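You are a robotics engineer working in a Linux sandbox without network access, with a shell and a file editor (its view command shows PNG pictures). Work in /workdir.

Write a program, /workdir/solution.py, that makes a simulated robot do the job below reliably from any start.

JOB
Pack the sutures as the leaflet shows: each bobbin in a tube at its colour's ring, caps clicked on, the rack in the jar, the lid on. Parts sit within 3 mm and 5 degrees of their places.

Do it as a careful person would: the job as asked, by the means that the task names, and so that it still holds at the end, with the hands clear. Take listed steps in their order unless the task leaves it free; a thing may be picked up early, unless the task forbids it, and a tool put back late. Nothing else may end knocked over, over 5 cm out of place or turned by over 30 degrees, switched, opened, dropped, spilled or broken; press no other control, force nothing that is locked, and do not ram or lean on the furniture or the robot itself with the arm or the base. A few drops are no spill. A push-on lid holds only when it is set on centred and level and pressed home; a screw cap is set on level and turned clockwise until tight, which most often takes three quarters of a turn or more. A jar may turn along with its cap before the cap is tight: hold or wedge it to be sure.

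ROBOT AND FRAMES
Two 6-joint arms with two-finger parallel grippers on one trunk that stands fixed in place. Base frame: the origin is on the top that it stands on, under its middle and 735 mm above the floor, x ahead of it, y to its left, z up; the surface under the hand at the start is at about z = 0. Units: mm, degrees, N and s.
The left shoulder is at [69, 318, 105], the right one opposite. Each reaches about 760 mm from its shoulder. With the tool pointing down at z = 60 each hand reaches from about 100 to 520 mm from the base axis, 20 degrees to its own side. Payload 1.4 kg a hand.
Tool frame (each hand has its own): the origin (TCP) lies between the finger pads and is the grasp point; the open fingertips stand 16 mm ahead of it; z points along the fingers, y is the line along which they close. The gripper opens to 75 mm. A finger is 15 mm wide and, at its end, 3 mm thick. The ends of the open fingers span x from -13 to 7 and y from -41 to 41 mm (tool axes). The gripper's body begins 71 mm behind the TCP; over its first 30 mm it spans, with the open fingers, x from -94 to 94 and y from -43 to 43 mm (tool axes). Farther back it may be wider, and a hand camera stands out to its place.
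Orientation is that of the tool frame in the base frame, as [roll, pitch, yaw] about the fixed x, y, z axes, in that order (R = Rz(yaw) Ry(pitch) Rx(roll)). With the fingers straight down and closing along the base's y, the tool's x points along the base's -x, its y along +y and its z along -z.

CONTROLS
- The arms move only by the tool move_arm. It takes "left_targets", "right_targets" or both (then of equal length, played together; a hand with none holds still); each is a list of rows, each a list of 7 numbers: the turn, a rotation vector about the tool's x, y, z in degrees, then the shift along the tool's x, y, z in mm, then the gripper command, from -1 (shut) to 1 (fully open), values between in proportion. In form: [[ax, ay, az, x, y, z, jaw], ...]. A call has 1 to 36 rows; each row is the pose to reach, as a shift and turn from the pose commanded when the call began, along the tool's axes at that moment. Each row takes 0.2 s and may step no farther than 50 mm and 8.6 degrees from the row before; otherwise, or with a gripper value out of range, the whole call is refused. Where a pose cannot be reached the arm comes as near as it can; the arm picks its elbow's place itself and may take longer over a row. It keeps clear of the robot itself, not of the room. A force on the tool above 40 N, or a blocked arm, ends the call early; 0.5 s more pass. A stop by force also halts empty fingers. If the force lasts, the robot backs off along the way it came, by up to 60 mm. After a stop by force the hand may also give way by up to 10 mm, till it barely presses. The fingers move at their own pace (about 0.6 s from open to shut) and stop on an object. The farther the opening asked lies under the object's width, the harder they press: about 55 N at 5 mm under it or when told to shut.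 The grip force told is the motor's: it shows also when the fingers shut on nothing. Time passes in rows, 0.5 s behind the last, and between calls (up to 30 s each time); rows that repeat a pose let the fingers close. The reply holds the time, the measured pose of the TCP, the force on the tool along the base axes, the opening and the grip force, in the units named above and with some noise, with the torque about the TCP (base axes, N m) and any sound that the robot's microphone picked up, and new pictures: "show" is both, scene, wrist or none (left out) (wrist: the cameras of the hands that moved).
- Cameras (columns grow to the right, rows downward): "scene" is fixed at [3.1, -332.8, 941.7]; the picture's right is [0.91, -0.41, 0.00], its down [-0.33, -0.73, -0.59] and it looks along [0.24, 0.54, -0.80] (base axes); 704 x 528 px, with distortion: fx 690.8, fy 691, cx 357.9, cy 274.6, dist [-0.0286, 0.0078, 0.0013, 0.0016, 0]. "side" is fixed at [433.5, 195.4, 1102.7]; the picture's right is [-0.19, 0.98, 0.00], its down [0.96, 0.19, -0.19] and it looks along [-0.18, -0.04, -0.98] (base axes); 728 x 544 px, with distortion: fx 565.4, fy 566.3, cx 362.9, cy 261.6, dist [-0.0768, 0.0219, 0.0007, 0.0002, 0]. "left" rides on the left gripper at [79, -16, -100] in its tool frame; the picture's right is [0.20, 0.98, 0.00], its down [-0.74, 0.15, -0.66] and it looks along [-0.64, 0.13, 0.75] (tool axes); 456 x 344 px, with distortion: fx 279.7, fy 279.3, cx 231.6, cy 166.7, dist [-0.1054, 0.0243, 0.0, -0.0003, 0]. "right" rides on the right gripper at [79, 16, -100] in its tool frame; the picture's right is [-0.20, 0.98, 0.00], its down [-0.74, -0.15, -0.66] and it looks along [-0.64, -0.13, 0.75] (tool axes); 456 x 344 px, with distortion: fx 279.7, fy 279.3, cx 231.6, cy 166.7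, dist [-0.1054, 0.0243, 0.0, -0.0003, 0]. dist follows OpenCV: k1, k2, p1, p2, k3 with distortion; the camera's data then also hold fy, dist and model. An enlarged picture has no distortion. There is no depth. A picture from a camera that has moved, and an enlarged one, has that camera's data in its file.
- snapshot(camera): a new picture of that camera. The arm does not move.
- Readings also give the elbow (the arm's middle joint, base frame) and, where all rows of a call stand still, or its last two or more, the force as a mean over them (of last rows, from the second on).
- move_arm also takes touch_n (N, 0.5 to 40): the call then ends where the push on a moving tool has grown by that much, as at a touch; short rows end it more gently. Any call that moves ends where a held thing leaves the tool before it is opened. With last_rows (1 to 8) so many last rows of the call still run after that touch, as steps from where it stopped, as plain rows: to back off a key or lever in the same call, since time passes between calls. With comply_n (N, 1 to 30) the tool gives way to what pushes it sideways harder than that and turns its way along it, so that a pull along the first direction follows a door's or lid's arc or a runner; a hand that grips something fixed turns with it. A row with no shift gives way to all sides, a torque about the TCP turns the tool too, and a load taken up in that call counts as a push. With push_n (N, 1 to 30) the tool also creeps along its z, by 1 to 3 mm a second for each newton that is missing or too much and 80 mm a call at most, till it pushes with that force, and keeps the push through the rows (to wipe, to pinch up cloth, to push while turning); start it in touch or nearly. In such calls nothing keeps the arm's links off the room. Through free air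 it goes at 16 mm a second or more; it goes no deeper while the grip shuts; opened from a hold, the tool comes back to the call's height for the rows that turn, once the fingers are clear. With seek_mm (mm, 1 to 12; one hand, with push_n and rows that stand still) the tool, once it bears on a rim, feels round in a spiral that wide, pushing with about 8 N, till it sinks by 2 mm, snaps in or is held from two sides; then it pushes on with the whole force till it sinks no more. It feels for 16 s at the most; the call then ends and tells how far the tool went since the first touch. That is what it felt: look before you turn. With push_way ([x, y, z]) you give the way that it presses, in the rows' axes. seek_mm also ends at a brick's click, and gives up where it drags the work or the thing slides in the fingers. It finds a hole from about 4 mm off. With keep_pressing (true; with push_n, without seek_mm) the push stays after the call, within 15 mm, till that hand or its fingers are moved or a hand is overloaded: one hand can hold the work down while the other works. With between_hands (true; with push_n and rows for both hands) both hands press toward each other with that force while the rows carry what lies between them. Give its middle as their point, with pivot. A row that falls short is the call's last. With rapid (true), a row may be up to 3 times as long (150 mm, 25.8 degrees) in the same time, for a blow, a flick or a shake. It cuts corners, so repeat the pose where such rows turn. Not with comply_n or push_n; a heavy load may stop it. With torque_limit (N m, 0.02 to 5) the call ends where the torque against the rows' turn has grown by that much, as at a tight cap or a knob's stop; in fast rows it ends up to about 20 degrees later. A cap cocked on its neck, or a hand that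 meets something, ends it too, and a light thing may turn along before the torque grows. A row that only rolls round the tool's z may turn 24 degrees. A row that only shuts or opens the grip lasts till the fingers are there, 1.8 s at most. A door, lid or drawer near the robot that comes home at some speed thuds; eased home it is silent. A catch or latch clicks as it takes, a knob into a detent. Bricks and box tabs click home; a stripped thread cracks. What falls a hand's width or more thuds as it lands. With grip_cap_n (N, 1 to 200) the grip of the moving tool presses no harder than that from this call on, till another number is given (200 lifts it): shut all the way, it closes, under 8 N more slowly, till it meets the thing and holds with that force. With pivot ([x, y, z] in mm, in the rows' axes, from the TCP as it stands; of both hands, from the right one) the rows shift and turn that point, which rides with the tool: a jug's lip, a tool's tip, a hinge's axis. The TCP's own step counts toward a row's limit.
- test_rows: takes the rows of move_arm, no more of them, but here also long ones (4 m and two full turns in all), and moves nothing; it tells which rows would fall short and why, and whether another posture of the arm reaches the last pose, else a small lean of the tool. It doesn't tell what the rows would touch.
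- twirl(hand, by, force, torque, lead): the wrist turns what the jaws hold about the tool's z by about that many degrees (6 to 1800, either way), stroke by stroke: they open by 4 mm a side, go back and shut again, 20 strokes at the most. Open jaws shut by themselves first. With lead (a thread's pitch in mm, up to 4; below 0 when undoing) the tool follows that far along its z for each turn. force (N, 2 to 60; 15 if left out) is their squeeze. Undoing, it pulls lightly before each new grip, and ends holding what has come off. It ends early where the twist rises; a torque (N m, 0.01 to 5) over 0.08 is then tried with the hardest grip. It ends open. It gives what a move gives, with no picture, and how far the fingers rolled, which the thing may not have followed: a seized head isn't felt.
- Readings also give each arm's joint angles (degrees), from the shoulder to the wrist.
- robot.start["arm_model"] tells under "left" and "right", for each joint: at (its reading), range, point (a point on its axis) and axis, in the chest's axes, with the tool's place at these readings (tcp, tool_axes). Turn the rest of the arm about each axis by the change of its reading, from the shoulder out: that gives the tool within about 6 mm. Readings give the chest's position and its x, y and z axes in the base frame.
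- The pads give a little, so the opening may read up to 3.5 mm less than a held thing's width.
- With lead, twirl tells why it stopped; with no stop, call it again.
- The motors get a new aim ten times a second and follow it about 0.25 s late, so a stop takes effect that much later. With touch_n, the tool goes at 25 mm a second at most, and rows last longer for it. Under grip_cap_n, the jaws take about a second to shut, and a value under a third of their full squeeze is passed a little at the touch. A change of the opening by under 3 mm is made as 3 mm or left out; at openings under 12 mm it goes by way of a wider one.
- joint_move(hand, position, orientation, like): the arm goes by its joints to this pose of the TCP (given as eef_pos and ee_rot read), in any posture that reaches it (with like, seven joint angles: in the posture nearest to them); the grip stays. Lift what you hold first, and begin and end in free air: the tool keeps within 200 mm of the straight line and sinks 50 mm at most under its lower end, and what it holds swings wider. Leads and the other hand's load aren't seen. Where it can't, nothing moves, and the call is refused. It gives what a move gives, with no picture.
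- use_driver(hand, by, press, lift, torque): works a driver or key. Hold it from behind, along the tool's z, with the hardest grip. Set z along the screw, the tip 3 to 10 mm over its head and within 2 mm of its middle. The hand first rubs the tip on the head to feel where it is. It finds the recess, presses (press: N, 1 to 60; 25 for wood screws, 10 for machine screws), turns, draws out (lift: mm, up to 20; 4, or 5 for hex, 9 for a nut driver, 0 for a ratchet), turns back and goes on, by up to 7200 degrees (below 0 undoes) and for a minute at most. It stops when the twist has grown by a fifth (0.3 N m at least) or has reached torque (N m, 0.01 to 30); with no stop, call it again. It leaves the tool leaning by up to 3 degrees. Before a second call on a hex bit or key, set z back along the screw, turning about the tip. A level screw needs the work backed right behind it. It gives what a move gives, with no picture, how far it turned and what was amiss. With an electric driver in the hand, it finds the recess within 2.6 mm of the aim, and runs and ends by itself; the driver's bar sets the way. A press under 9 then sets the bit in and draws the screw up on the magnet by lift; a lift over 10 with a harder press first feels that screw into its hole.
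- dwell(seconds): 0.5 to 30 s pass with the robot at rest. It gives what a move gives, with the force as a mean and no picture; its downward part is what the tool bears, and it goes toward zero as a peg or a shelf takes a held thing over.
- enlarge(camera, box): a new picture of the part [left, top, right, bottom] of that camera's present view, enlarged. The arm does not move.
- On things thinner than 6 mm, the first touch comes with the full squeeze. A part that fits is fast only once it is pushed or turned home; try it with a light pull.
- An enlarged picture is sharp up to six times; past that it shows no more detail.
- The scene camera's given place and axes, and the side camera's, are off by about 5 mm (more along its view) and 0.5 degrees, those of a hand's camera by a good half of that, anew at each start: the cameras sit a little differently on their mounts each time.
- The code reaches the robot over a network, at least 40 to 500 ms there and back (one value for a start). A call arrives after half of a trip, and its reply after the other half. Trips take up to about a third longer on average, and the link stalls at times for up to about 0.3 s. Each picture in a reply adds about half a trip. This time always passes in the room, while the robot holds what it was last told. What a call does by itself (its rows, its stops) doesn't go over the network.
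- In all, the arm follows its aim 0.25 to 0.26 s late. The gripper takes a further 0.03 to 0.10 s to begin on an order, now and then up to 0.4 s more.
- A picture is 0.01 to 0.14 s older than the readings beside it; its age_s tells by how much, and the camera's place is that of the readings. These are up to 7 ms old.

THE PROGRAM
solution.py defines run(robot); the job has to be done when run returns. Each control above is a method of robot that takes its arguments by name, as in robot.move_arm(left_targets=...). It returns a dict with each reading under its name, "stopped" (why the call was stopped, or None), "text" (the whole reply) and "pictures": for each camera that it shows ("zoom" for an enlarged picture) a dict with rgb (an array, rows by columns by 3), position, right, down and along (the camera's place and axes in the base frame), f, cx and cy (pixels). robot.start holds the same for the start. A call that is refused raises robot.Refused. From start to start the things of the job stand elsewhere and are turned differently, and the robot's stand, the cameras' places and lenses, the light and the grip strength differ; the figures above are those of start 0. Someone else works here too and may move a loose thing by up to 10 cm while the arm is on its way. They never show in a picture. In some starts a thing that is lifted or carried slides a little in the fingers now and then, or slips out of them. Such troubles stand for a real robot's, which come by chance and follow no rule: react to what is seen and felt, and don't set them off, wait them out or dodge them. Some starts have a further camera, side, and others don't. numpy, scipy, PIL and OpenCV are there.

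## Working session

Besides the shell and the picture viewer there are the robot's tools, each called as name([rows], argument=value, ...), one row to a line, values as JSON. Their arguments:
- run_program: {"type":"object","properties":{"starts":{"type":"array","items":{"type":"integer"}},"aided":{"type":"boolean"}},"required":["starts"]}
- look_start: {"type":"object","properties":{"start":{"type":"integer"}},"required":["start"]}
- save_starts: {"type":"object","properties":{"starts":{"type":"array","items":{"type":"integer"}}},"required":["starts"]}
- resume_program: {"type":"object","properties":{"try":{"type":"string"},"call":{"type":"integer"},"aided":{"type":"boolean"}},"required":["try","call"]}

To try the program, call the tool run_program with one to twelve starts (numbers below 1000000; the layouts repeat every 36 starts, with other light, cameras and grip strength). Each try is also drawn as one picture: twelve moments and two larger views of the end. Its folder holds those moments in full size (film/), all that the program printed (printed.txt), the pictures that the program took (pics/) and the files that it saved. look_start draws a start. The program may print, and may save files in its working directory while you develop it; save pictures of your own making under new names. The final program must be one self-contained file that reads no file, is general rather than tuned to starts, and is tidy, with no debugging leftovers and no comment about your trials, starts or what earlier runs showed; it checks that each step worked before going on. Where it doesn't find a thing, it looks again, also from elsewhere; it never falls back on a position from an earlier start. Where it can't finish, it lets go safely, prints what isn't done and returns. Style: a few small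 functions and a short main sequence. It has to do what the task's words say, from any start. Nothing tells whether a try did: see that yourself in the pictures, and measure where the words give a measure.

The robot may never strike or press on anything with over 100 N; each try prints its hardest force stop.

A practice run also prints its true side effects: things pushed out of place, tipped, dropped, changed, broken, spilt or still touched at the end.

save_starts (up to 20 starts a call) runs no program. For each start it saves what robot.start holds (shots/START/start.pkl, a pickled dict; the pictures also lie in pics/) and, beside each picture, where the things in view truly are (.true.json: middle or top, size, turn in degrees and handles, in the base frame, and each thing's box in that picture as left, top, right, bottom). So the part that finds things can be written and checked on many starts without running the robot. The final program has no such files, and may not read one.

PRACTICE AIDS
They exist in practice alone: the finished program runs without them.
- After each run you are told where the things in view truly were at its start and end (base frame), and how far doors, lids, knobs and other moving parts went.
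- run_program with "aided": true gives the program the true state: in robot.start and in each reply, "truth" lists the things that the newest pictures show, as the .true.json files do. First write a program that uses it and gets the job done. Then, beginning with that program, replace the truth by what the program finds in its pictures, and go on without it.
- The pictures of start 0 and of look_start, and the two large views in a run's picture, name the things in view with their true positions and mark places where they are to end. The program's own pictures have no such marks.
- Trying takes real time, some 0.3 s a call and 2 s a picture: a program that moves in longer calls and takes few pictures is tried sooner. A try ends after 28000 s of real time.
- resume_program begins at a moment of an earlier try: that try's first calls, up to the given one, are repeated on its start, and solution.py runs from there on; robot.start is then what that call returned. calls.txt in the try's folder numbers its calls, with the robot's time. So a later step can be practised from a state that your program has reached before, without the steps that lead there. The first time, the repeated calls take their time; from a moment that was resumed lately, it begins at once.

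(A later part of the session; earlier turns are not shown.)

View /workdir/view/a.png

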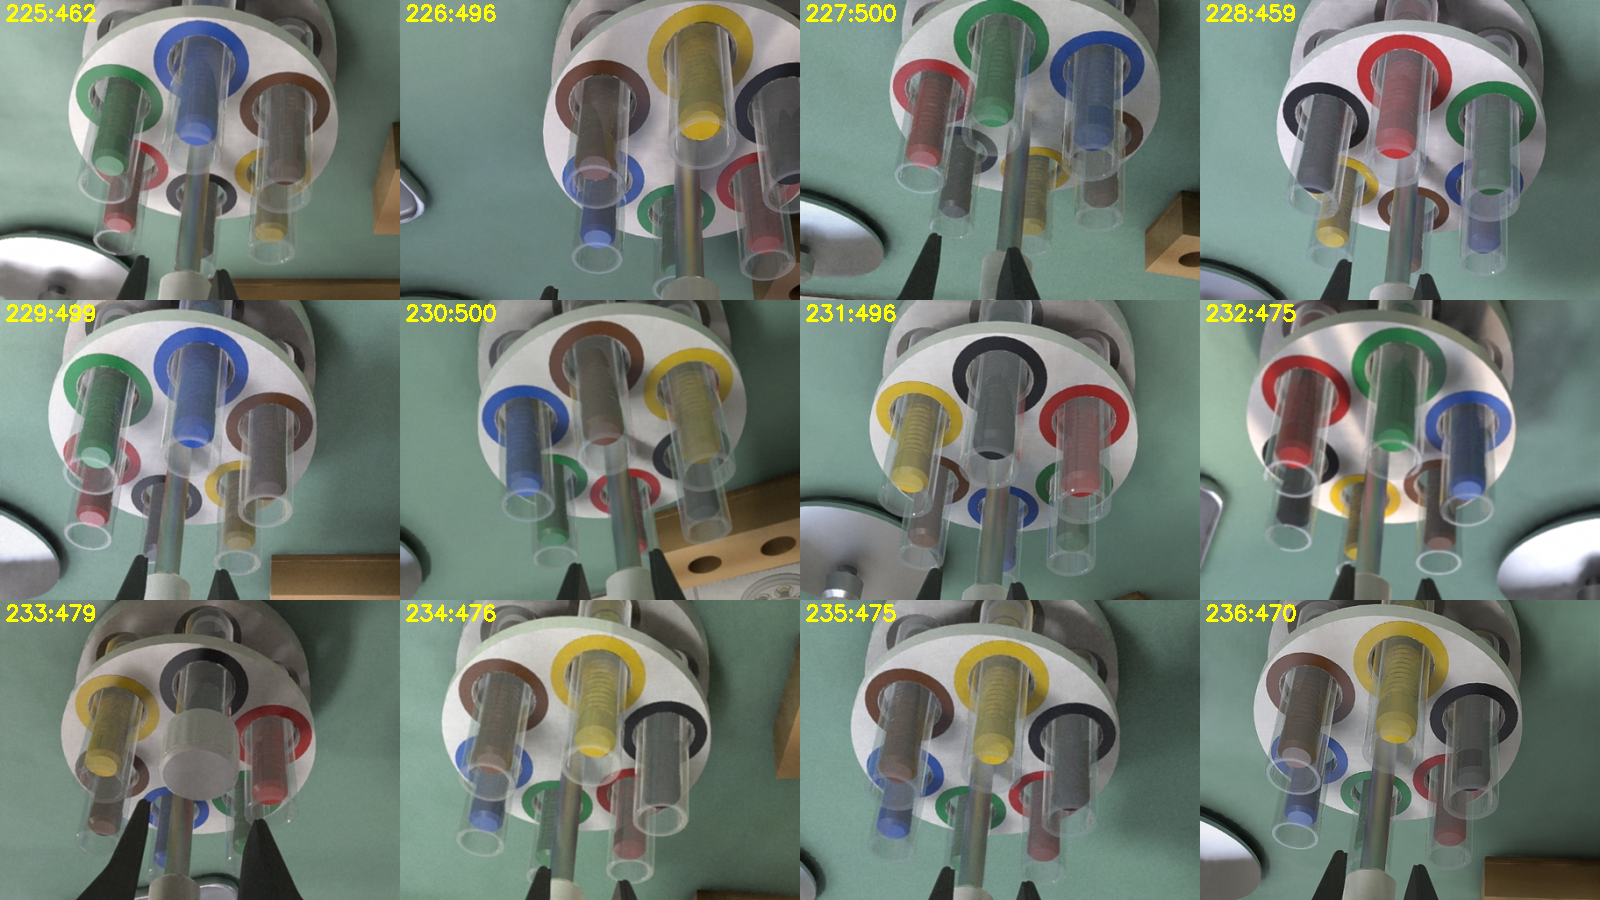

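View /workdir/runs/034_start230/film.png

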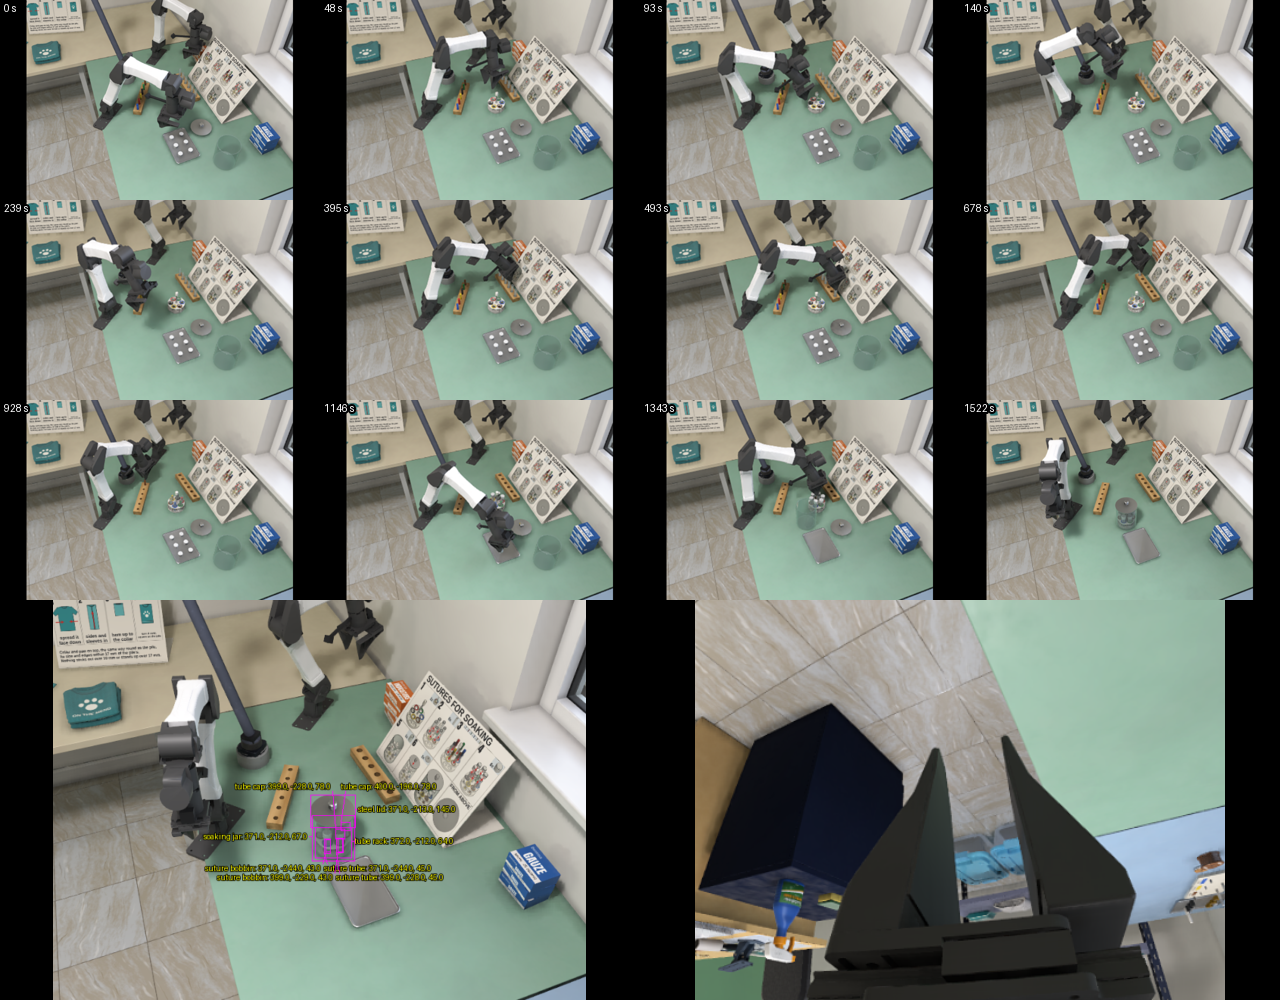

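run_program(starts=[237,238,239,240,241,242,243,244,245,246,247,248])

```text
start 237: the program ran to its end; ended at 1517 s after 717 calls; force stops 0; side effects: none; picture: runs/035_start237/film.png
truly, at the start (base frame, mm): tube rack middle [371.0, 82.0, 59.0], turned 172.0 degrees; suture tube middle [443.0, 396.0, 41.0], turned 5.0 degrees; suture bobbin middle [268.0, 293.0, 35.0], turned -23.0 degrees; suture tube middle [446.0, 356.0, 41.0], turned 5.0 degrees; suture bobbin middle [315.0, 404.0, 35.0], turned -23.0 degrees; suture tube middle [450.0, 316.0, 41.0], turned 5.0 degrees; suture bobbin middle [237.0, 220.0, 35.0], turned -23.0 degrees; suture tube middle [453.0, 277.0, 41.0], turned 5.0 degrees; suture bobbin middle [299.0, 367.0, 35.0], turned -23.0 degrees; suture tube middle [456.0, 237.0, 41.0], turned 5.0 degrees; suture bobbin middle [253.0, 257.0, 35.0], turned -23.0 degrees; suture tube middle [460.0, 197.0, 41.0], turned 5.0 degrees; suture bobbin middle [284.0, 330.0, 35.0], turned -23.0 degrees; soaking jar middle [399.0, -308.0, 67.0], turned 29.0 degrees; steel lid middle [371.0, -111.0, 19.0], turned -32.0 degrees; tube cap middle [132.0, 39.0, 12.0], turned 13.0 degrees
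truly, at the end (base frame, mm): tube rack middle [400.0, -308.0, 64.0], turned 122.0 degrees; suture tube middle [401.0, -340.0, 45.0], turned -50.0 degrees; suture bobbin middle [426.0, -292.0, 43.0], turned -177.0 degrees; suture tube middle [428.0, -323.0, 45.0], turned 2.0 degrees; suture bobbin middle [399.0, -276.0, 43.0], turned -146.0 degrees; suture tube middle [372.0, -293.0, 45.0], turned -43.0 degrees; suture bobbin middle [372.0, -293.0, 43.0], turned -58.0 degrees; suture tube middle [374.0, -325.0, 45.0], turned -104.0 degrees; suture bobbin middle [374.0, -325.0, 43.0], turned -111.0 degrees; suture tube middle [427.0, -292.0, 45.0], turned -124.0 degrees; suture bobbin middle [401.0, -340.0, 43.0], turned -75.0 degrees; suture tube middle [399.0, -276.0, 45.0], turned -63.0 degrees; suture bobbin middle [429.0, -324.0, 43.0], turned -162.0 degrees; soaking jar middle [400.0, -308.0, 67.0], turned 29.0 degrees; steel lid middle [399.0, -309.0, 145.0], turned -62.0 degrees; tube cap middle [401.0, -340.0, 78.0], turned -44.0 degrees

start 238: the program ran to its end; ended at 1380 s after 731 calls; force stops 0; side effects: none; picture: runs/035_start238/film.png
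truly, at the start (base frame, mm): tube rack middle [313.0, 149.0, 59.0], turned 95.0 degrees; suture tube middle [365.0, 451.0, 41.0], turned 0.0 degrees; suture bobbin middle [224.0, 322.0, 35.0], turned -10.0 degrees; suture tube middle [366.0, 411.0, 41.0], turned 0.0 degrees; suture bobbin middle [246.0, 440.0, 35.0], turned -10.0 degrees; suture tube middle [366.0, 371.0, 41.0], turned 0.0 degrees; suture bobbin middle [210.0, 243.0, 35.0], turned -10.0 degrees; suture tube middle [366.0, 331.0, 41.0], turned 0.0 degrees; suture bobbin middle [239.0, 400.0, 35.0], turned -10.0 degrees; suture tube middle [366.0, 291.0, 41.0], turned 0.0 degrees; suture bobbin middle [217.0, 282.0, 35.0], turned -10.0 degrees; suture tube middle [366.0, 251.0, 41.0], turned 0.0 degrees; suture bobbin middle [232.0, 361.0, 35.0], turned -10.0 degrees; soaking jar middle [519.0, -256.0, 67.0], turned -15.0 degrees; steel lid middle [439.0, -42.0, 19.0], turned 0.0 degrees; tube cap middle [232.0, -24.0, 12.0], turned 16.0 degrees
truly, at the end (base frame, mm): tube rack middle [517.0, -256.0, 64.0], turned 46.0 degrees; suture tube middle [488.0, -264.0, 45.0], turned -179.0 degrees; suture bobbin middle [540.0, -277.0, 43.0], turned 169.0 degrees; suture tube middle [524.0, -225.0, 45.0], turned -110.0 degrees; suture bobbin middle [548.0, -246.0, 43.0], turned -129.0 degrees; suture tube middle [495.0, -234.0, 45.0], turned -79.0 degrees; suture bobbin middle [525.0, -224.0, 43.0], turned -125.0 degrees; suture tube middle [548.0, -247.0, 45.0], turned -140.0 degrees; suture bobbin middle [495.0, -234.0, 43.0], turned -109.0 degrees; suture tube middle [540.0, -277.0, 45.0], turned -9.0 degrees; suture bobbin middle [487.0, -265.0, 43.0], turned -104.0 degrees; suture tube middle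 [510.0, -286.0, 45.0], turned -56.0 degrees; suture bobbin middle [510.0, -287.0, 43.0], turned -158.0 degrees; soaking jar middle [519.0, -256.0, 67.0], turned -15.0 degrees; steel lid middle [519.0, -257.0, 145.0], turned -20.0 degrees; tube cap middle [548.0, -247.0, 78.0], turned 46.0 degrees

start 239: the program ran to its end; ended at 1226 s after 682 calls; force stops 0; side effects: none; picture: runs/035_start239/film.png
truly, at the start (base frame, mm): tube rack middle [338.0, 123.0, 59.0], turned -1.0 degrees; suture tube middle [367.0, 415.0, 41.0], turned 13.0 degrees; suture bobbin middle [270.0, 333.0, 35.0], turned 4.0 degrees; suture tube middle [376.0, 376.0, 41.0], turned 13.0 degrees; suture bobbin middle [263.0, 453.0, 35.0], turned 4.0 degrees; suture tube middle [385.0, 337.0, 41.0], turned 13.0 degrees; suture bobbin middle [275.0, 253.0, 35.0], turned 4.0 degrees; suture tube middle [393.0, 297.0, 41.0], turned 13.0 degrees; suture bobbin middle [265.0, 413.0, 35.0], turned 4.0 degrees; suture tube middle [402.0, 258.0, 41.0], turned 13.0 degrees; suture bobbin middle [273.0, 293.0, 35.0], turned 4.0 degrees; suture tube middle [411.0, 219.0, 41.0], turned 13.0 degrees; suture bobbin middle [268.0, 373.0, 35.0], turned 4.0 degrees; soaking jar middle [514.0, -235.0, 67.0], turned 52.0 degrees; steel lid middle [340.0, -138.0, 19.0], turned 172.0 degrees; tube cap middle [129.0, 35.0, 12.0], turned 19.0 degrees
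truly, at the end (base frame, mm): tube rack middle [514.0, -236.0, 64.0], turned -51.0 degrees; suture tube middle [544.0, -247.0, 45.0], turned 5.0 degrees; suture bobbin middle [490.0, -255.0, 43.0], turned -61.0 degrees; suture tube middle [518.0, -267.0, 45.0], turned -44.0 degrees; suture bobbin middle [518.0, -267.0, 43.0], turned -95.0 degrees; suture tube middle [490.0, -255.0, 45.0], turned -107.0 degrees; suture bobbin middle [544.0, -248.0, 43.0], turned -100.0 degrees; suture tube middle [485.0, -224.0, 45.0], turned -45.0 degrees; suture bobbin middle [538.0, -216.0, 43.0], turned -113.0 degrees; suture tube middle [509.0, -204.0, 45.0], turned -47.0 degrees; suture bobbin middle [509.0, -205.0, 43.0], turned -92.0 degrees; suture tube middle [538.0, -216.0, 45.0], turned -117.0 degrees; suture bobbin middle [484.0, -225.0, 43.0], turned -120.0 degrees; soaking jar middle [515.0, -235.0, 67.0], turned 52.0 degrees; steel lid middle [515.0, -236.0, 145.0], turned 152.0 degrees; tube cap middle [518.0, -267.0, 78.0], turned -41.0 degrees

start 240: the program ran to its end; ended at 1130 s after 683 calls; force stops 0; side effects: none; picture: runs/035_start240/film.png
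truly, at the start (base frame, mm): tube rack middle [356.0, -237.0, 59.0], turned -45.0 degrees; suture tube middle [229.0, 90.0, 41.0], turned 27.0 degrees; suture bobbin middle [161.0, -194.0, 35.0], turned 29.0 degrees; suture tube middle [247.0, 55.0, 41.0], turned 27.0 degrees; suture bobbin middle [103.0, -89.0, 35.0], turned 29.0 degrees; suture tube middle [265.0, 19.0, 41.0], turned 27.0 degrees; suture bobbin middle [200.0, -264.0, 35.0], turned 29.0 degrees; suture tube middle [283.0, -17.0, 41.0], turned 27.0 degrees; suture bobbin middle [122.0, -124.0, 35.0], turned 29.0 degrees; suture tube middle [301.0, -53.0, 41.0], turned 27.0 degrees; suture bobbin middle [180.0, -229.0, 35.0], turned 29.0 degrees; suture tube middle [319.0, -88.0, 41.0], turned 27.0 degrees; suture bobbin middle [141.0, -159.0, 35.0], turned 29.0 degrees; soaking jar middle [583.0, -330.0, 67.0], turned 28.0 degrees; steel lid middle [466.0, -120.0, 19.0], turned 137.0 degrees; tube cap middle [362.0, -422.0, 12.0], turned 65.0 degrees
truly, at the end (base frame, mm): tube rack middle [481.0, -290.0, 64.0], turned -55.0 degrees; suture tube middle [452.0, -276.0, 45.0], turned -7.0 degrees; suture bobbin middle [455.0, -308.0, 43.0], turned 49.0 degrees; suture tube middle [454.0, -308.0, 45.0], turned -25.0 degrees; suture bobbin middle [484.0, -321.0, 43.0], turned 1.0 degrees; suture tube middle [483.0, -321.0, 45.0], turned 65.0 degrees; suture tube middle [478.0, -259.0, 45.0], turned -85.0 degrees; suture bobbin middle [507.0, -272.0, 43.0], turned 6.0 degrees; suture tube middle [507.0, -272.0, 45.0], turned -3.0 degrees; suture bobbin middle [478.0, -259.0, 43.0], turned 18.0 degrees; suture tube middle [509.0, -304.0, 45.0], turned -65.0 degrees; suture bobbin middle [451.0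, -276.0, 43.0], turned -23.0 degrees; soaking jar middle [481.0, -290.0, 67.0], turned 33.0 degrees; steel lid middle [481.0, -289.0, 145.0], turned 117.0 degrees; tube cap middle [483.0, -321.0, 78.0], turned -26.0 degrees; tube cap middle [509.0, -304.0, 78.0], turned 105.0 degrees

start 241: the program ran to its end; ended at 1304 s after 702 calls; force stops 0; side effects: none; picture: runs/035_start241/film.png
truly, at the start (base frame, mm): tube rack middle [292.0, 187.0, 59.0], turned -91.0 degrees; suture tube middle [458.0, 480.0, 41.0], turned -2.0 degrees; suture bobbin middle [243.0, 432.0, 35.0], turned -32.0 degrees; suture tube middle [456.0, 440.0, 41.0], turned -2.0 degrees; suture bobbin middle [307.0, 534.0, 35.0], turned -32.0 degrees; suture tube middle [455.0, 400.0, 41.0], turned -2.0 degrees; suture bobbin middle [200.0, 365.0, 35.0], turned -32.0 degrees; suture tube middle [453.0, 360.0, 41.0], turned -2.0 degrees; suture bobbin middle [286.0, 500.0, 35.0], turned -32.0 degrees; suture tube middle [452.0, 320.0, 41.0], turned -2.0 degrees; suture bobbin middle [222.0, 398.0, 35.0], turned -32.0 degrees; suture tube middle [450.0, 280.0, 41.0], turned -2.0 degrees; suture bobbin middle [264.0, 466.0, 35.0], turned -32.0 degrees; soaking jar middle [482.0, -116.0, 67.0], turned -28.0 degrees; steel lid middle [431.0, 81.0, 19.0], turned 5.0 degrees; tube cap middle [252.0, 39.0, 12.0], turned -17.0 degrees
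truly, at the end (base frame, mm): tube rack middle [482.0, -116.0, 64.0], turned -131.0 degrees; suture tube middle [452.0, -127.0, 45.0], turned -36.0 degrees; suture bobbin middle [457.0, -95.0, 43.0], turned -117.0 degrees; suture tube middle [488.0, -85.0, 45.0], turned -113.0 degrees; suture bobbin middle [452.0, -126.0, 43.0], turned -138.0 degrees; suture tube middle [458.0, -95.0, 45.0], turned -72.0 degrees; suture bobbin middle [476.0, -147.0, 43.0], turned -152.0 degrees; suture tube middle [511.0, -106.0, 45.0], turned -132.0 degrees; suture bobbin middle [506.0, -137.0, 43.0], turned 153.0 degrees; suture tube middle [476.0, -147.0, 45.0], turned -71.0 degrees; suture bobbin middle [511.0, -106.0, 43.0], turned -180.0 degrees; suture tube middle [505.0, -137.0, 45.0], turned -12.0 degrees; suture bobbin middle [488.0, -85.0, 43.0], turned -172.0 degrees; soaking jar middle [482.0, -116.0, 67.0], turned -28.0 degrees; steel lid middle [482.0, -115.0, 145.0], turned -25.0 degrees; tube cap middle [511.0, -106.0, 78.0], turned 13.0 degrees

start 242: the simulator could not run this start; take another

start 243: the program ran to its end; ended at 1244 s after 799 calls; force stops 0; side effects: none; picture: runs/035_start243/film.png
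truly, at the start (base frame, mm): tube rack middle [360.0, -103.0, 59.0], turned -63.0 degrees; suture tube middle [280.0, 119.0, 41.0], turned 53.0 degrees; suture bobbin middle [221.0, -105.0, 35.0], turned 45.0 degrees; suture tube middle [312.0, 95.0, 41.0], turned 53.0 degrees; suture bobbin middle [136.0, -20.0, 35.0], turned 45.0 degrees; suture tube middle [344.0, 71.0, 41.0], turned 53.0 degrees; suture bobbin middle [277.0, -161.0, 35.0], turned 45.0 degrees; suture tube middle [377.0, 47.0, 41.0], turned 53.0 degrees; suture bobbin middle [164.0, -48.0, 35.0], turned 45.0 degrees; suture tube middle [409.0, 23.0, 41.0], turned 53.0 degrees; suture bobbin middle [249.0, -133.0, 35.0], turned 45.0 degrees; suture tube middle [441.0, 0.0, 41.0], turned 53.0 degrees; suture bobbin middle [193.0, -76.0, 35.0], turned 45.0 degrees; soaking jar middle [637.0, -258.0, 67.0], turned 163.0 degrees; steel lid middle [535.0, -143.0, 19.0], turned 53.0 degrees; tube cap middle [360.0, -325.0, 12.0], turned 33.0 degrees
truly, at the end (base frame, mm): tube rack middle [526.0, -275.0, 64.0], turned -92.0 degrees; suture tube middle [541.0, -303.0, 45.0], turned 75.0 degrees; suture bobbin middle [493.0, -275.0, 43.0], turned 10.0 degrees; suture tube middle [542.0, -248.0, 45.0], turned -77.0 degrees; suture bobbin middle [509.0, -303.0, 43.0], turned -36.0 degrees; suture tube middle [557.0, -277.0, 45.0], turned -37.0 degrees; suture bobbin middle [541.0, -303.0, 43.0], turned 60.0 degrees; suture tube middle [511.0, -248.0, 45.0], turned -35.0 degrees; suture bobbin middle [557.0, -276.0, 43.0], turned -56.0 degrees; suture tube middle [494.0, -275.0, 45.0], turned 24.0 degrees; suture bobbin middle [542.0, -249.0, 43.0], turned -36.0 degrees; suture tube middle [510.0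, -302.0, 45.0], turned 4.0 degrees; suture bobbin middle [511.0, -248.0, 43.0], turned 1.0 degrees; soaking jar middle [524.0, -275.0, 67.0], turned 169.0 degrees; steel lid middle [524.0, -274.0, 145.0], turned 43.0 degrees; tube cap middle [542.0, -248.0, 78.0], turned 133.0 degrees

start 244: the program ran to its end; ended at 1449 s after 827 calls; force stops 0; side effects: none; picture: runs/035_start244/film.png
truly, at the start (base frame, mm): tube rack middle [325.0, 240.0, 59.0], turned -92.0 degrees; suture tube middle [461.0, 543.0, 41.0], turned -24.0 degrees; suture bobbin middle [201.0, 348.0, 35.0], turned -8.0 degrees; suture tube middle [445.0, 506.0, 41.0], turned -24.0 degrees; suture bobbin middle [217.0, 467.0, 35.0], turned -8.0 degrees; suture tube middle [429.0, 470.0, 41.0], turned -24.0 degrees; suture bobbin middle [190.0, 269.0, 35.0], turned -8.0 degrees; suture tube middle [413.0, 433.0, 41.0], turned -24.0 degrees; suture bobbin middle [212.0, 427.0, 35.0], turned -8.0 degrees; suture tube middle [397.0, 396.0, 41.0], turned -24.0 degrees; suture bobbin middle [195.0, 308.0, 35.0], turned -8.0 degrees; suture tube middle [381.0, 360.0, 41.0], turned -24.0 degrees; suture bobbin middle [206.0, 387.0, 35.0], turned -8.0 degrees; soaking jar middle [446.0, -149.0, 67.0], turned 149.0 degrees; steel lid middle [444.0, 110.0, 19.0], turned 8.0 degrees; tube cap middle [252.0, 90.0, 12.0], turned 4.0 degrees
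truly, at the end (base frame, mm): tube rack middle [447.0, -149.0, 64.0], turned -102.0 degrees; suture tube middle [416.0, -143.0, 45.0], turned -54.0 degrees; suture bobbin middle [415.0, -142.0, 43.0], turned -69.0 degrees; suture tube middle [426.0, -173.0, 45.0], turned -36.0 degrees; suture bobbin middle [427.0, -173.0, 43.0], turned -111.0 degrees; suture tube middle [478.0, -155.0, 45.0], turned -56.0 degrees; suture bobbin middle [457.0, -180.0, 43.0], turned -67.0 degrees; suture tube middle [457.0, -179.0, 45.0], turned -83.0 degrees; suture bobbin middle [479.0, -156.0, 43.0], turned -42.0 degrees; suture tube middle [437.0, -120.0, 45.0], turned -94.0 degrees; suture bobbin middle [468.0, -126.0, 43.0], turned -67.0 degrees; suture tube middle [468.0, -126.0, 45.0], turned -144.0 degrees; suture bobbin middle [436.0, -119.0, 43.0], turned -135.0 degrees; soaking jar middle [447.0, -149.0, 67.0], turned 149.0 degrees; steel lid middle [446.0, -149.0, 145.0], turned -22.0 degrees; tube cap middle [468.0, -126.0, 78.0], turned 54.0 degrees

start 245: the program ran to its end; ended at 1357 s after 707 calls; force stops 0; side effects: none; picture: runs/035_start245/film.png
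truly, at the start (base frame, mm): tube rack middle [304.0, 237.0, 59.0], turned 108.0 degrees; suture tube middle [424.0, 533.0, 41.0], turned -13.0 degrees; suture bobbin middle [174.0, 377.0, 35.0], turned -9.0 degrees; suture tube middle [415.0, 494.0, 41.0], turned -13.0 degrees; suture bobbin middle [193.0, 495.0, 35.0], turned -9.0 degrees; suture tube middle [406.0, 455.0, 41.0], turned -13.0 degrees; suture bobbin middle [161.0, 298.0, 35.0], turned -9.0 degrees; suture tube middle [397.0, 416.0, 41.0], turned -13.0 degrees; suture bobbin middle [186.0, 455.0, 35.0], turned -9.0 degrees; suture tube middle [388.0, 377.0, 41.0], turned -13.0 degrees; suture bobbin middle [167.0, 337.0, 35.0], turned -9.0 degrees; suture tube middle [379.0, 338.0, 41.0], turned -13.0 degrees; suture bobbin middle [180.0, 416.0, 35.0], turned -9.0 degrees; soaking jar middle [517.0, -80.0, 67.0], turned 59.0 degrees; steel lid middle [402.0, 70.0, 19.0], turned -6.0 degrees; tube cap middle [203.0, 79.0, 12.0], turned -12.0 degrees
truly, at the end (base frame, mm): tube rack middle [516.0, -80.0, 64.0], turned 64.0 degrees; suture tube middle [488.0, -65.0, 45.0], turned -86.0 degrees; suture bobbin middle [545.0, -94.0, 43.0], turned -173.0 degrees; suture tube middle [490.0, -97.0, 45.0], turned -46.0 degrees; suture bobbin middle [543.0, -62.0, 43.0], turned -122.0 degrees; suture tube middle [542.0, -63.0, 45.0], turned -126.0 degrees; suture bobbin middle [514.0, -49.0, 43.0], turned -24.0 degrees; suture tube middle [545.0, -94.0, 45.0], turned -47.0 degrees; suture bobbin middle [488.0, -65.0, 43.0], turned -126.0 degrees; suture tube middle [514.0, -49.0, 45.0], turned -129.0 degrees; suture bobbin middle [490.0, -98.0, 43.0], turned -99.0 degrees; suture tube middle [519.0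, -111.0, 45.0], turned -56.0 degrees; suture bobbin middle [518.0, -111.0, 43.0], turned -133.0 degrees; soaking jar middle [517.0, -80.0, 67.0], turned 59.0 degrees; steel lid middle [516.0, -81.0, 145.0], turned -26.0 degrees; tube cap middle [542.0, -63.0, 78.0], turned 35.0 degrees

start 246: the program ran to its end; ended at 1275 s after 770 calls; force stops 0; side effects: none; picture: runs/035_start246/film.png
truly, at the start (base frame, mm): tube rack middle [303.0, -112.0, 59.0], turned 130.0 degrees; suture tube middle [276.0, 103.0, 41.0], turned 47.0 degrees; suture bobbin middle [202.0, -185.0, 35.0], turned 32.0 degrees; suture tube middle [305.0, 76.0, 41.0], turned 47.0 degrees; suture bobbin middle [138.0, -84.0, 35.0], turned 32.0 degrees; suture tube middle [335.0, 48.0, 41.0], turned 47.0 degrees; suture bobbin middle [245.0, -253.0, 35.0], turned 32.0 degrees; suture tube middle [364.0, 21.0, 41.0], turned 47.0 degrees; suture bobbin middle [159.0, -118.0, 35.0], turned 32.0 degrees; suture tube middle [393.0, -6.0, 41.0], turned 47.0 degrees; suture bobbin middle [224.0, -219.0, 35.0], turned 32.0 degrees; suture tube middle [422.0, -34.0, 41.0], turned 47.0 degrees; suture bobbin middle [181.0, -151.0, 35.0], turned 32.0 degrees; soaking jar middle [628.0, -289.0, 67.0], turned -75.0 degrees; steel lid middle [504.0, -162.0, 19.0], turned -165.0 degrees; tube cap middle [342.0, -320.0, 12.0], turned 56.0 degrees
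truly, at the end (base frame, mm): tube rack middle [576.0, -285.0, 64.0], turned 89.0 degrees; suture tube middle [560.0, -258.0, 45.0], turned -55.0 degrees; suture bobbin middle [607.0, -285.0, 43.0], turned -14.0 degrees; suture tube middle [559.0, -312.0, 45.0], turned 29.0 degrees; suture bobbin middle [592.0, -258.0, 43.0], turned -51.0 degrees; suture tube middle [591.0, -313.0, 45.0], turned 77.0 degrees; suture bobbin middle [561.0, -258.0, 43.0], turned -81.0 degrees; suture tube middle [607.0, -286.0, 45.0], turned -30.0 degrees; suture bobbin middle [544.0, -285.0, 43.0], turned -4.0 degrees; suture tube middle [591.0, -258.0, 45.0], turned 14.0 degrees; suture bobbin middle [560.0, -311.0, 43.0], turned 11.0 degrees; suture tube middle [543.0, -285.0, 45.0], turned -45.0 degrees; suture bobbin middle [592.0, -313.0, 43.0], turned 58.0 degrees; soaking jar middle [575.0, -286.0, 67.0], turned -71.0 degrees; steel lid middle [574.0, -287.0, 145.0], turned 175.0 degrees; tube cap middle [607.0, -286.0, 78.0], turned 96.0 degrees

start 247: the program ran to its end; ended at 1178 s after 676 calls; force stops 0; side effects: none; picture: runs/035_start247/film.png
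truly, at the start (base frame, mm): tube rack middle [290.0, 114.0, 59.0], turned -71.0 degrees; suture tube middle [478.0, 399.0, 41.0], turned -16.0 degrees; suture bobbin middle [230.0, 336.0, 35.0], turned -27.0 degrees; suture tube middle [467.0, 361.0, 41.0], turned -16.0 degrees; suture bobbin middle [284.0, 443.0, 35.0], turned -27.0 degrees; suture tube middle [456.0, 322.0, 41.0], turned -16.0 degrees; suture bobbin middle [194.0, 264.0, 35.0], turned -27.0 degrees; suture tube middle [445.0, 284.0, 41.0], turned -16.0 degrees; suture bobbin middle [266.0, 407.0, 35.0], turned -27.0 degrees; suture tube middle [434.0, 245.0, 41.0], turned -16.0 degrees; suture bobbin middle [212.0, 300.0, 35.0], turned -27.0 degrees; suture tube middle [423.0, 207.0, 41.0], turned -16.0 degrees; suture bobbin middle [248.0, 371.0, 35.0], turned -27.0 degrees; soaking jar middle [492.0, -233.0, 67.0], turned 101.0 degrees; steel lid middle [438.0, 72.0, 19.0], turned 7.0 degrees; tube cap middle [212.0, -30.0, 12.0], turned 10.0 degrees
truly, at the end (base frame, mm): tube rack middle [492.0, -232.0, 64.0], turned -118.0 degrees; suture tube middle [491.0, -201.0, 45.0], turned -109.0 degrees; suture bobbin middle [463.0, -217.0, 43.0], turned -167.0 degrees; suture tube middle [518.0, -216.0, 45.0], turned -153.0 degrees; suture bobbin middle [465.0, -248.0, 43.0], turned -108.0 degrees; suture tube middle [463.0, -217.0, 45.0], turned -61.0 degrees; suture bobbin middle [493.0, -264.0, 43.0], turned -109.0 degrees; suture tube middle [465.0, -249.0, 45.0], turned -122.0 degrees; suture bobbin middle [519.0, -248.0, 43.0], turned 171.0 degrees; suture tube middle [493.0, -264.0, 45.0], turned -62.0 degrees; suture bobbin middle [517.0, -216.0, 43.0], turned 149.0 degrees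; suture tube middle [519.0, -248.0, 45.0], turned -3.0 degrees; suture bobbin middle [490.0, -201.0, 43.0], turned -157.0 degrees; soaking jar middle [492.0, -233.0, 67.0], turned 101.0 degrees; steel lid middle [492.0, -234.0, 145.0], turned -24.0 degrees; tube cap middle [519.0, -248.0, 78.0], turned 84.0 degrees

start 248: the program ran to its end; ended at 1244 s after 751 calls; force stops 0; side effects: none; picture: runs/035_start248/film.png
truly, at the start (base frame, mm): tube rack middle [264.0, 125.0, 59.0], turned -48.0 degrees; suture tube middle [404.0, 342.0, 41.0], turned 2.0 degrees; suture bobbin middle [298.0, 351.0, 35.0], turned 14.0 degrees; suture tube middle [406.0, 302.0, 41.0], turned 2.0 degrees; suture bobbin middle [269.0, 467.0, 35.0], turned 14.0 degrees; suture tube middle [408.0, 262.0, 41.0], turned 2.0 degrees; suture bobbin middle [317.0, 273.0, 35.0], turned 14.0 degrees; suture tube middle [409.0, 222.0, 41.0], turned 2.0 degrees; suture bobbin middle [278.0, 428.0, 35.0], turned 14.0 degrees; suture tube middle [411.0, 182.0, 41.0], turned 2.0 degrees; suture bobbin middle [307.0, 312.0, 35.0], turned 14.0 degrees; suture tube middle [413.0, 142.0, 41.0], turned 2.0 degrees; suture bobbin middle [288.0, 389.0, 35.0], turned 14.0 degrees; soaking jar middle [542.0, -157.0, 67.0], turned 89.0 degrees; steel lid middle [445.0, -2.0, 19.0], turned 15.0 degrees; tube cap middle [211.0, -70.0, 12.0], turned 16.0 degrees
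truly, at the end (base frame, mm): tube rack middle [541.0, -157.0, 64.0], turned -86.0 degrees; suture tube middle [573.0, -155.0, 45.0], turned -146.0 degrees; suture bobbin middle [511.0, -159.0, 43.0], turned -74.0 degrees; suture tube middle [559.0, -184.0, 45.0], turned -24.0 degrees; suture bobbin middle [527.0, -185.0, 43.0], turned -102.0 degrees; suture tube middle [528.0, -185.0, 45.0], turned -76.0 degrees; suture bobbin middle [559.0, -184.0, 43.0], turned -12.0 degrees; suture tube middle [510.0, -159.0, 45.0], turned -4.0 degrees; suture bobbin middle [572.0, -154.0, 43.0], turned -104.0 degrees; suture tube middle [524.0, -130.0, 45.0], turned -55.0 degrees; suture bobbin middle [555.0, -129.0, 43.0], turned -115.0 degrees; suture tube middle [555.0, -129.0, 45.0], turned -130.0 degrees; suture bobbin middle [524.0, -131.0, 43.0], turned -70.0 degrees; soaking jar middle [543.0, -157.0, 67.0], turned 89.0 degrees; steel lid middle [542.0, -156.0, 145.0], turned -5.0 degrees; tube cap middle [555.0, -129.0, 78.0], turned 106.0 degrees
```

```bash
cd /workdir; cmp solution.py /tmp/final_034.py && echo same; python dev/v4.py 035 237 238 239 240 241 243 244 245 246 247 248; ls -la view/a.png; cat dev/v4.py
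```

```text
same
-rw-r--r-- 1 agent agent 1937665 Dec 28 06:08 view/a.png
# python v4.py RUN start... -> view/a.png: for each start the program's own picture after the last bobbin is in
import cv2,numpy as np,sys,glob,json
ims=[]
for s in sys.argv[2:]:
    d=f'/workdir/runs/{sys.argv[1]}_start{s}/pics';P=[]
    for f in sorted(glob.glob(d+'/*_zoom.json'),key=lambda f:int(f.split('/')[-1].split('_')[0])):
        j=json.load(open(f));P.append((f,np.array(j['position']),j))
    # a cap is taken when the camera is at its lowest, late in the run: take the picture before the first of these visits
    z=np.array([p[1][2] for p in P]);n=len(P);k=None
    def hit(j,zz):
        h,w=cv2.imread(P[0][0][:-4]+'png').shape[:2] if 0 else (344,456)
        r=np.array(j['along'])+np.array(j['right'])*(j.get('width',w)/2-j['cx'])/j['f']+np.array(j['down'])*(j.get('height',h)/2-j['cy'])/j['f']
        return np.array(j['position'])+r*(zz-j['position'][2])/r[2]
    for i in range(int(.55*n),n):
        im=cv2.imread(P[i][0][:-4]+'png');g=cv2.resize(im,(64,48),interpolation=cv2.INTER_AREA).astype(int)
        if np.linalg.norm(hit(P[i][2],12)-P[i][1])<150: k=i;break
    k0=k
    while k>0 and np.linalg.norm(hit(P[k][2],12)[:2]-hit(P[k0][2],12)[:2])<40: k-=1
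    im=cv2.resize(cv2.imread(P[k][0][:-4]+'png'),(400,300),interpolation=cv2.INTER_AREA)
    cv2.putText(im,s+':'+P[k][0].split('/')[-1].split('_')[0],(5,20),0,.7,(0,255,255),2);ims.append(im)
cols=4
while len(ims)%cols: ims.append(0*ims[0])
cv2.imwrite('/workdir/view/a.png',np.vstack([np.hstack(ims[k:k+cols]) for k in range(0,len(ims),cols)]))
```

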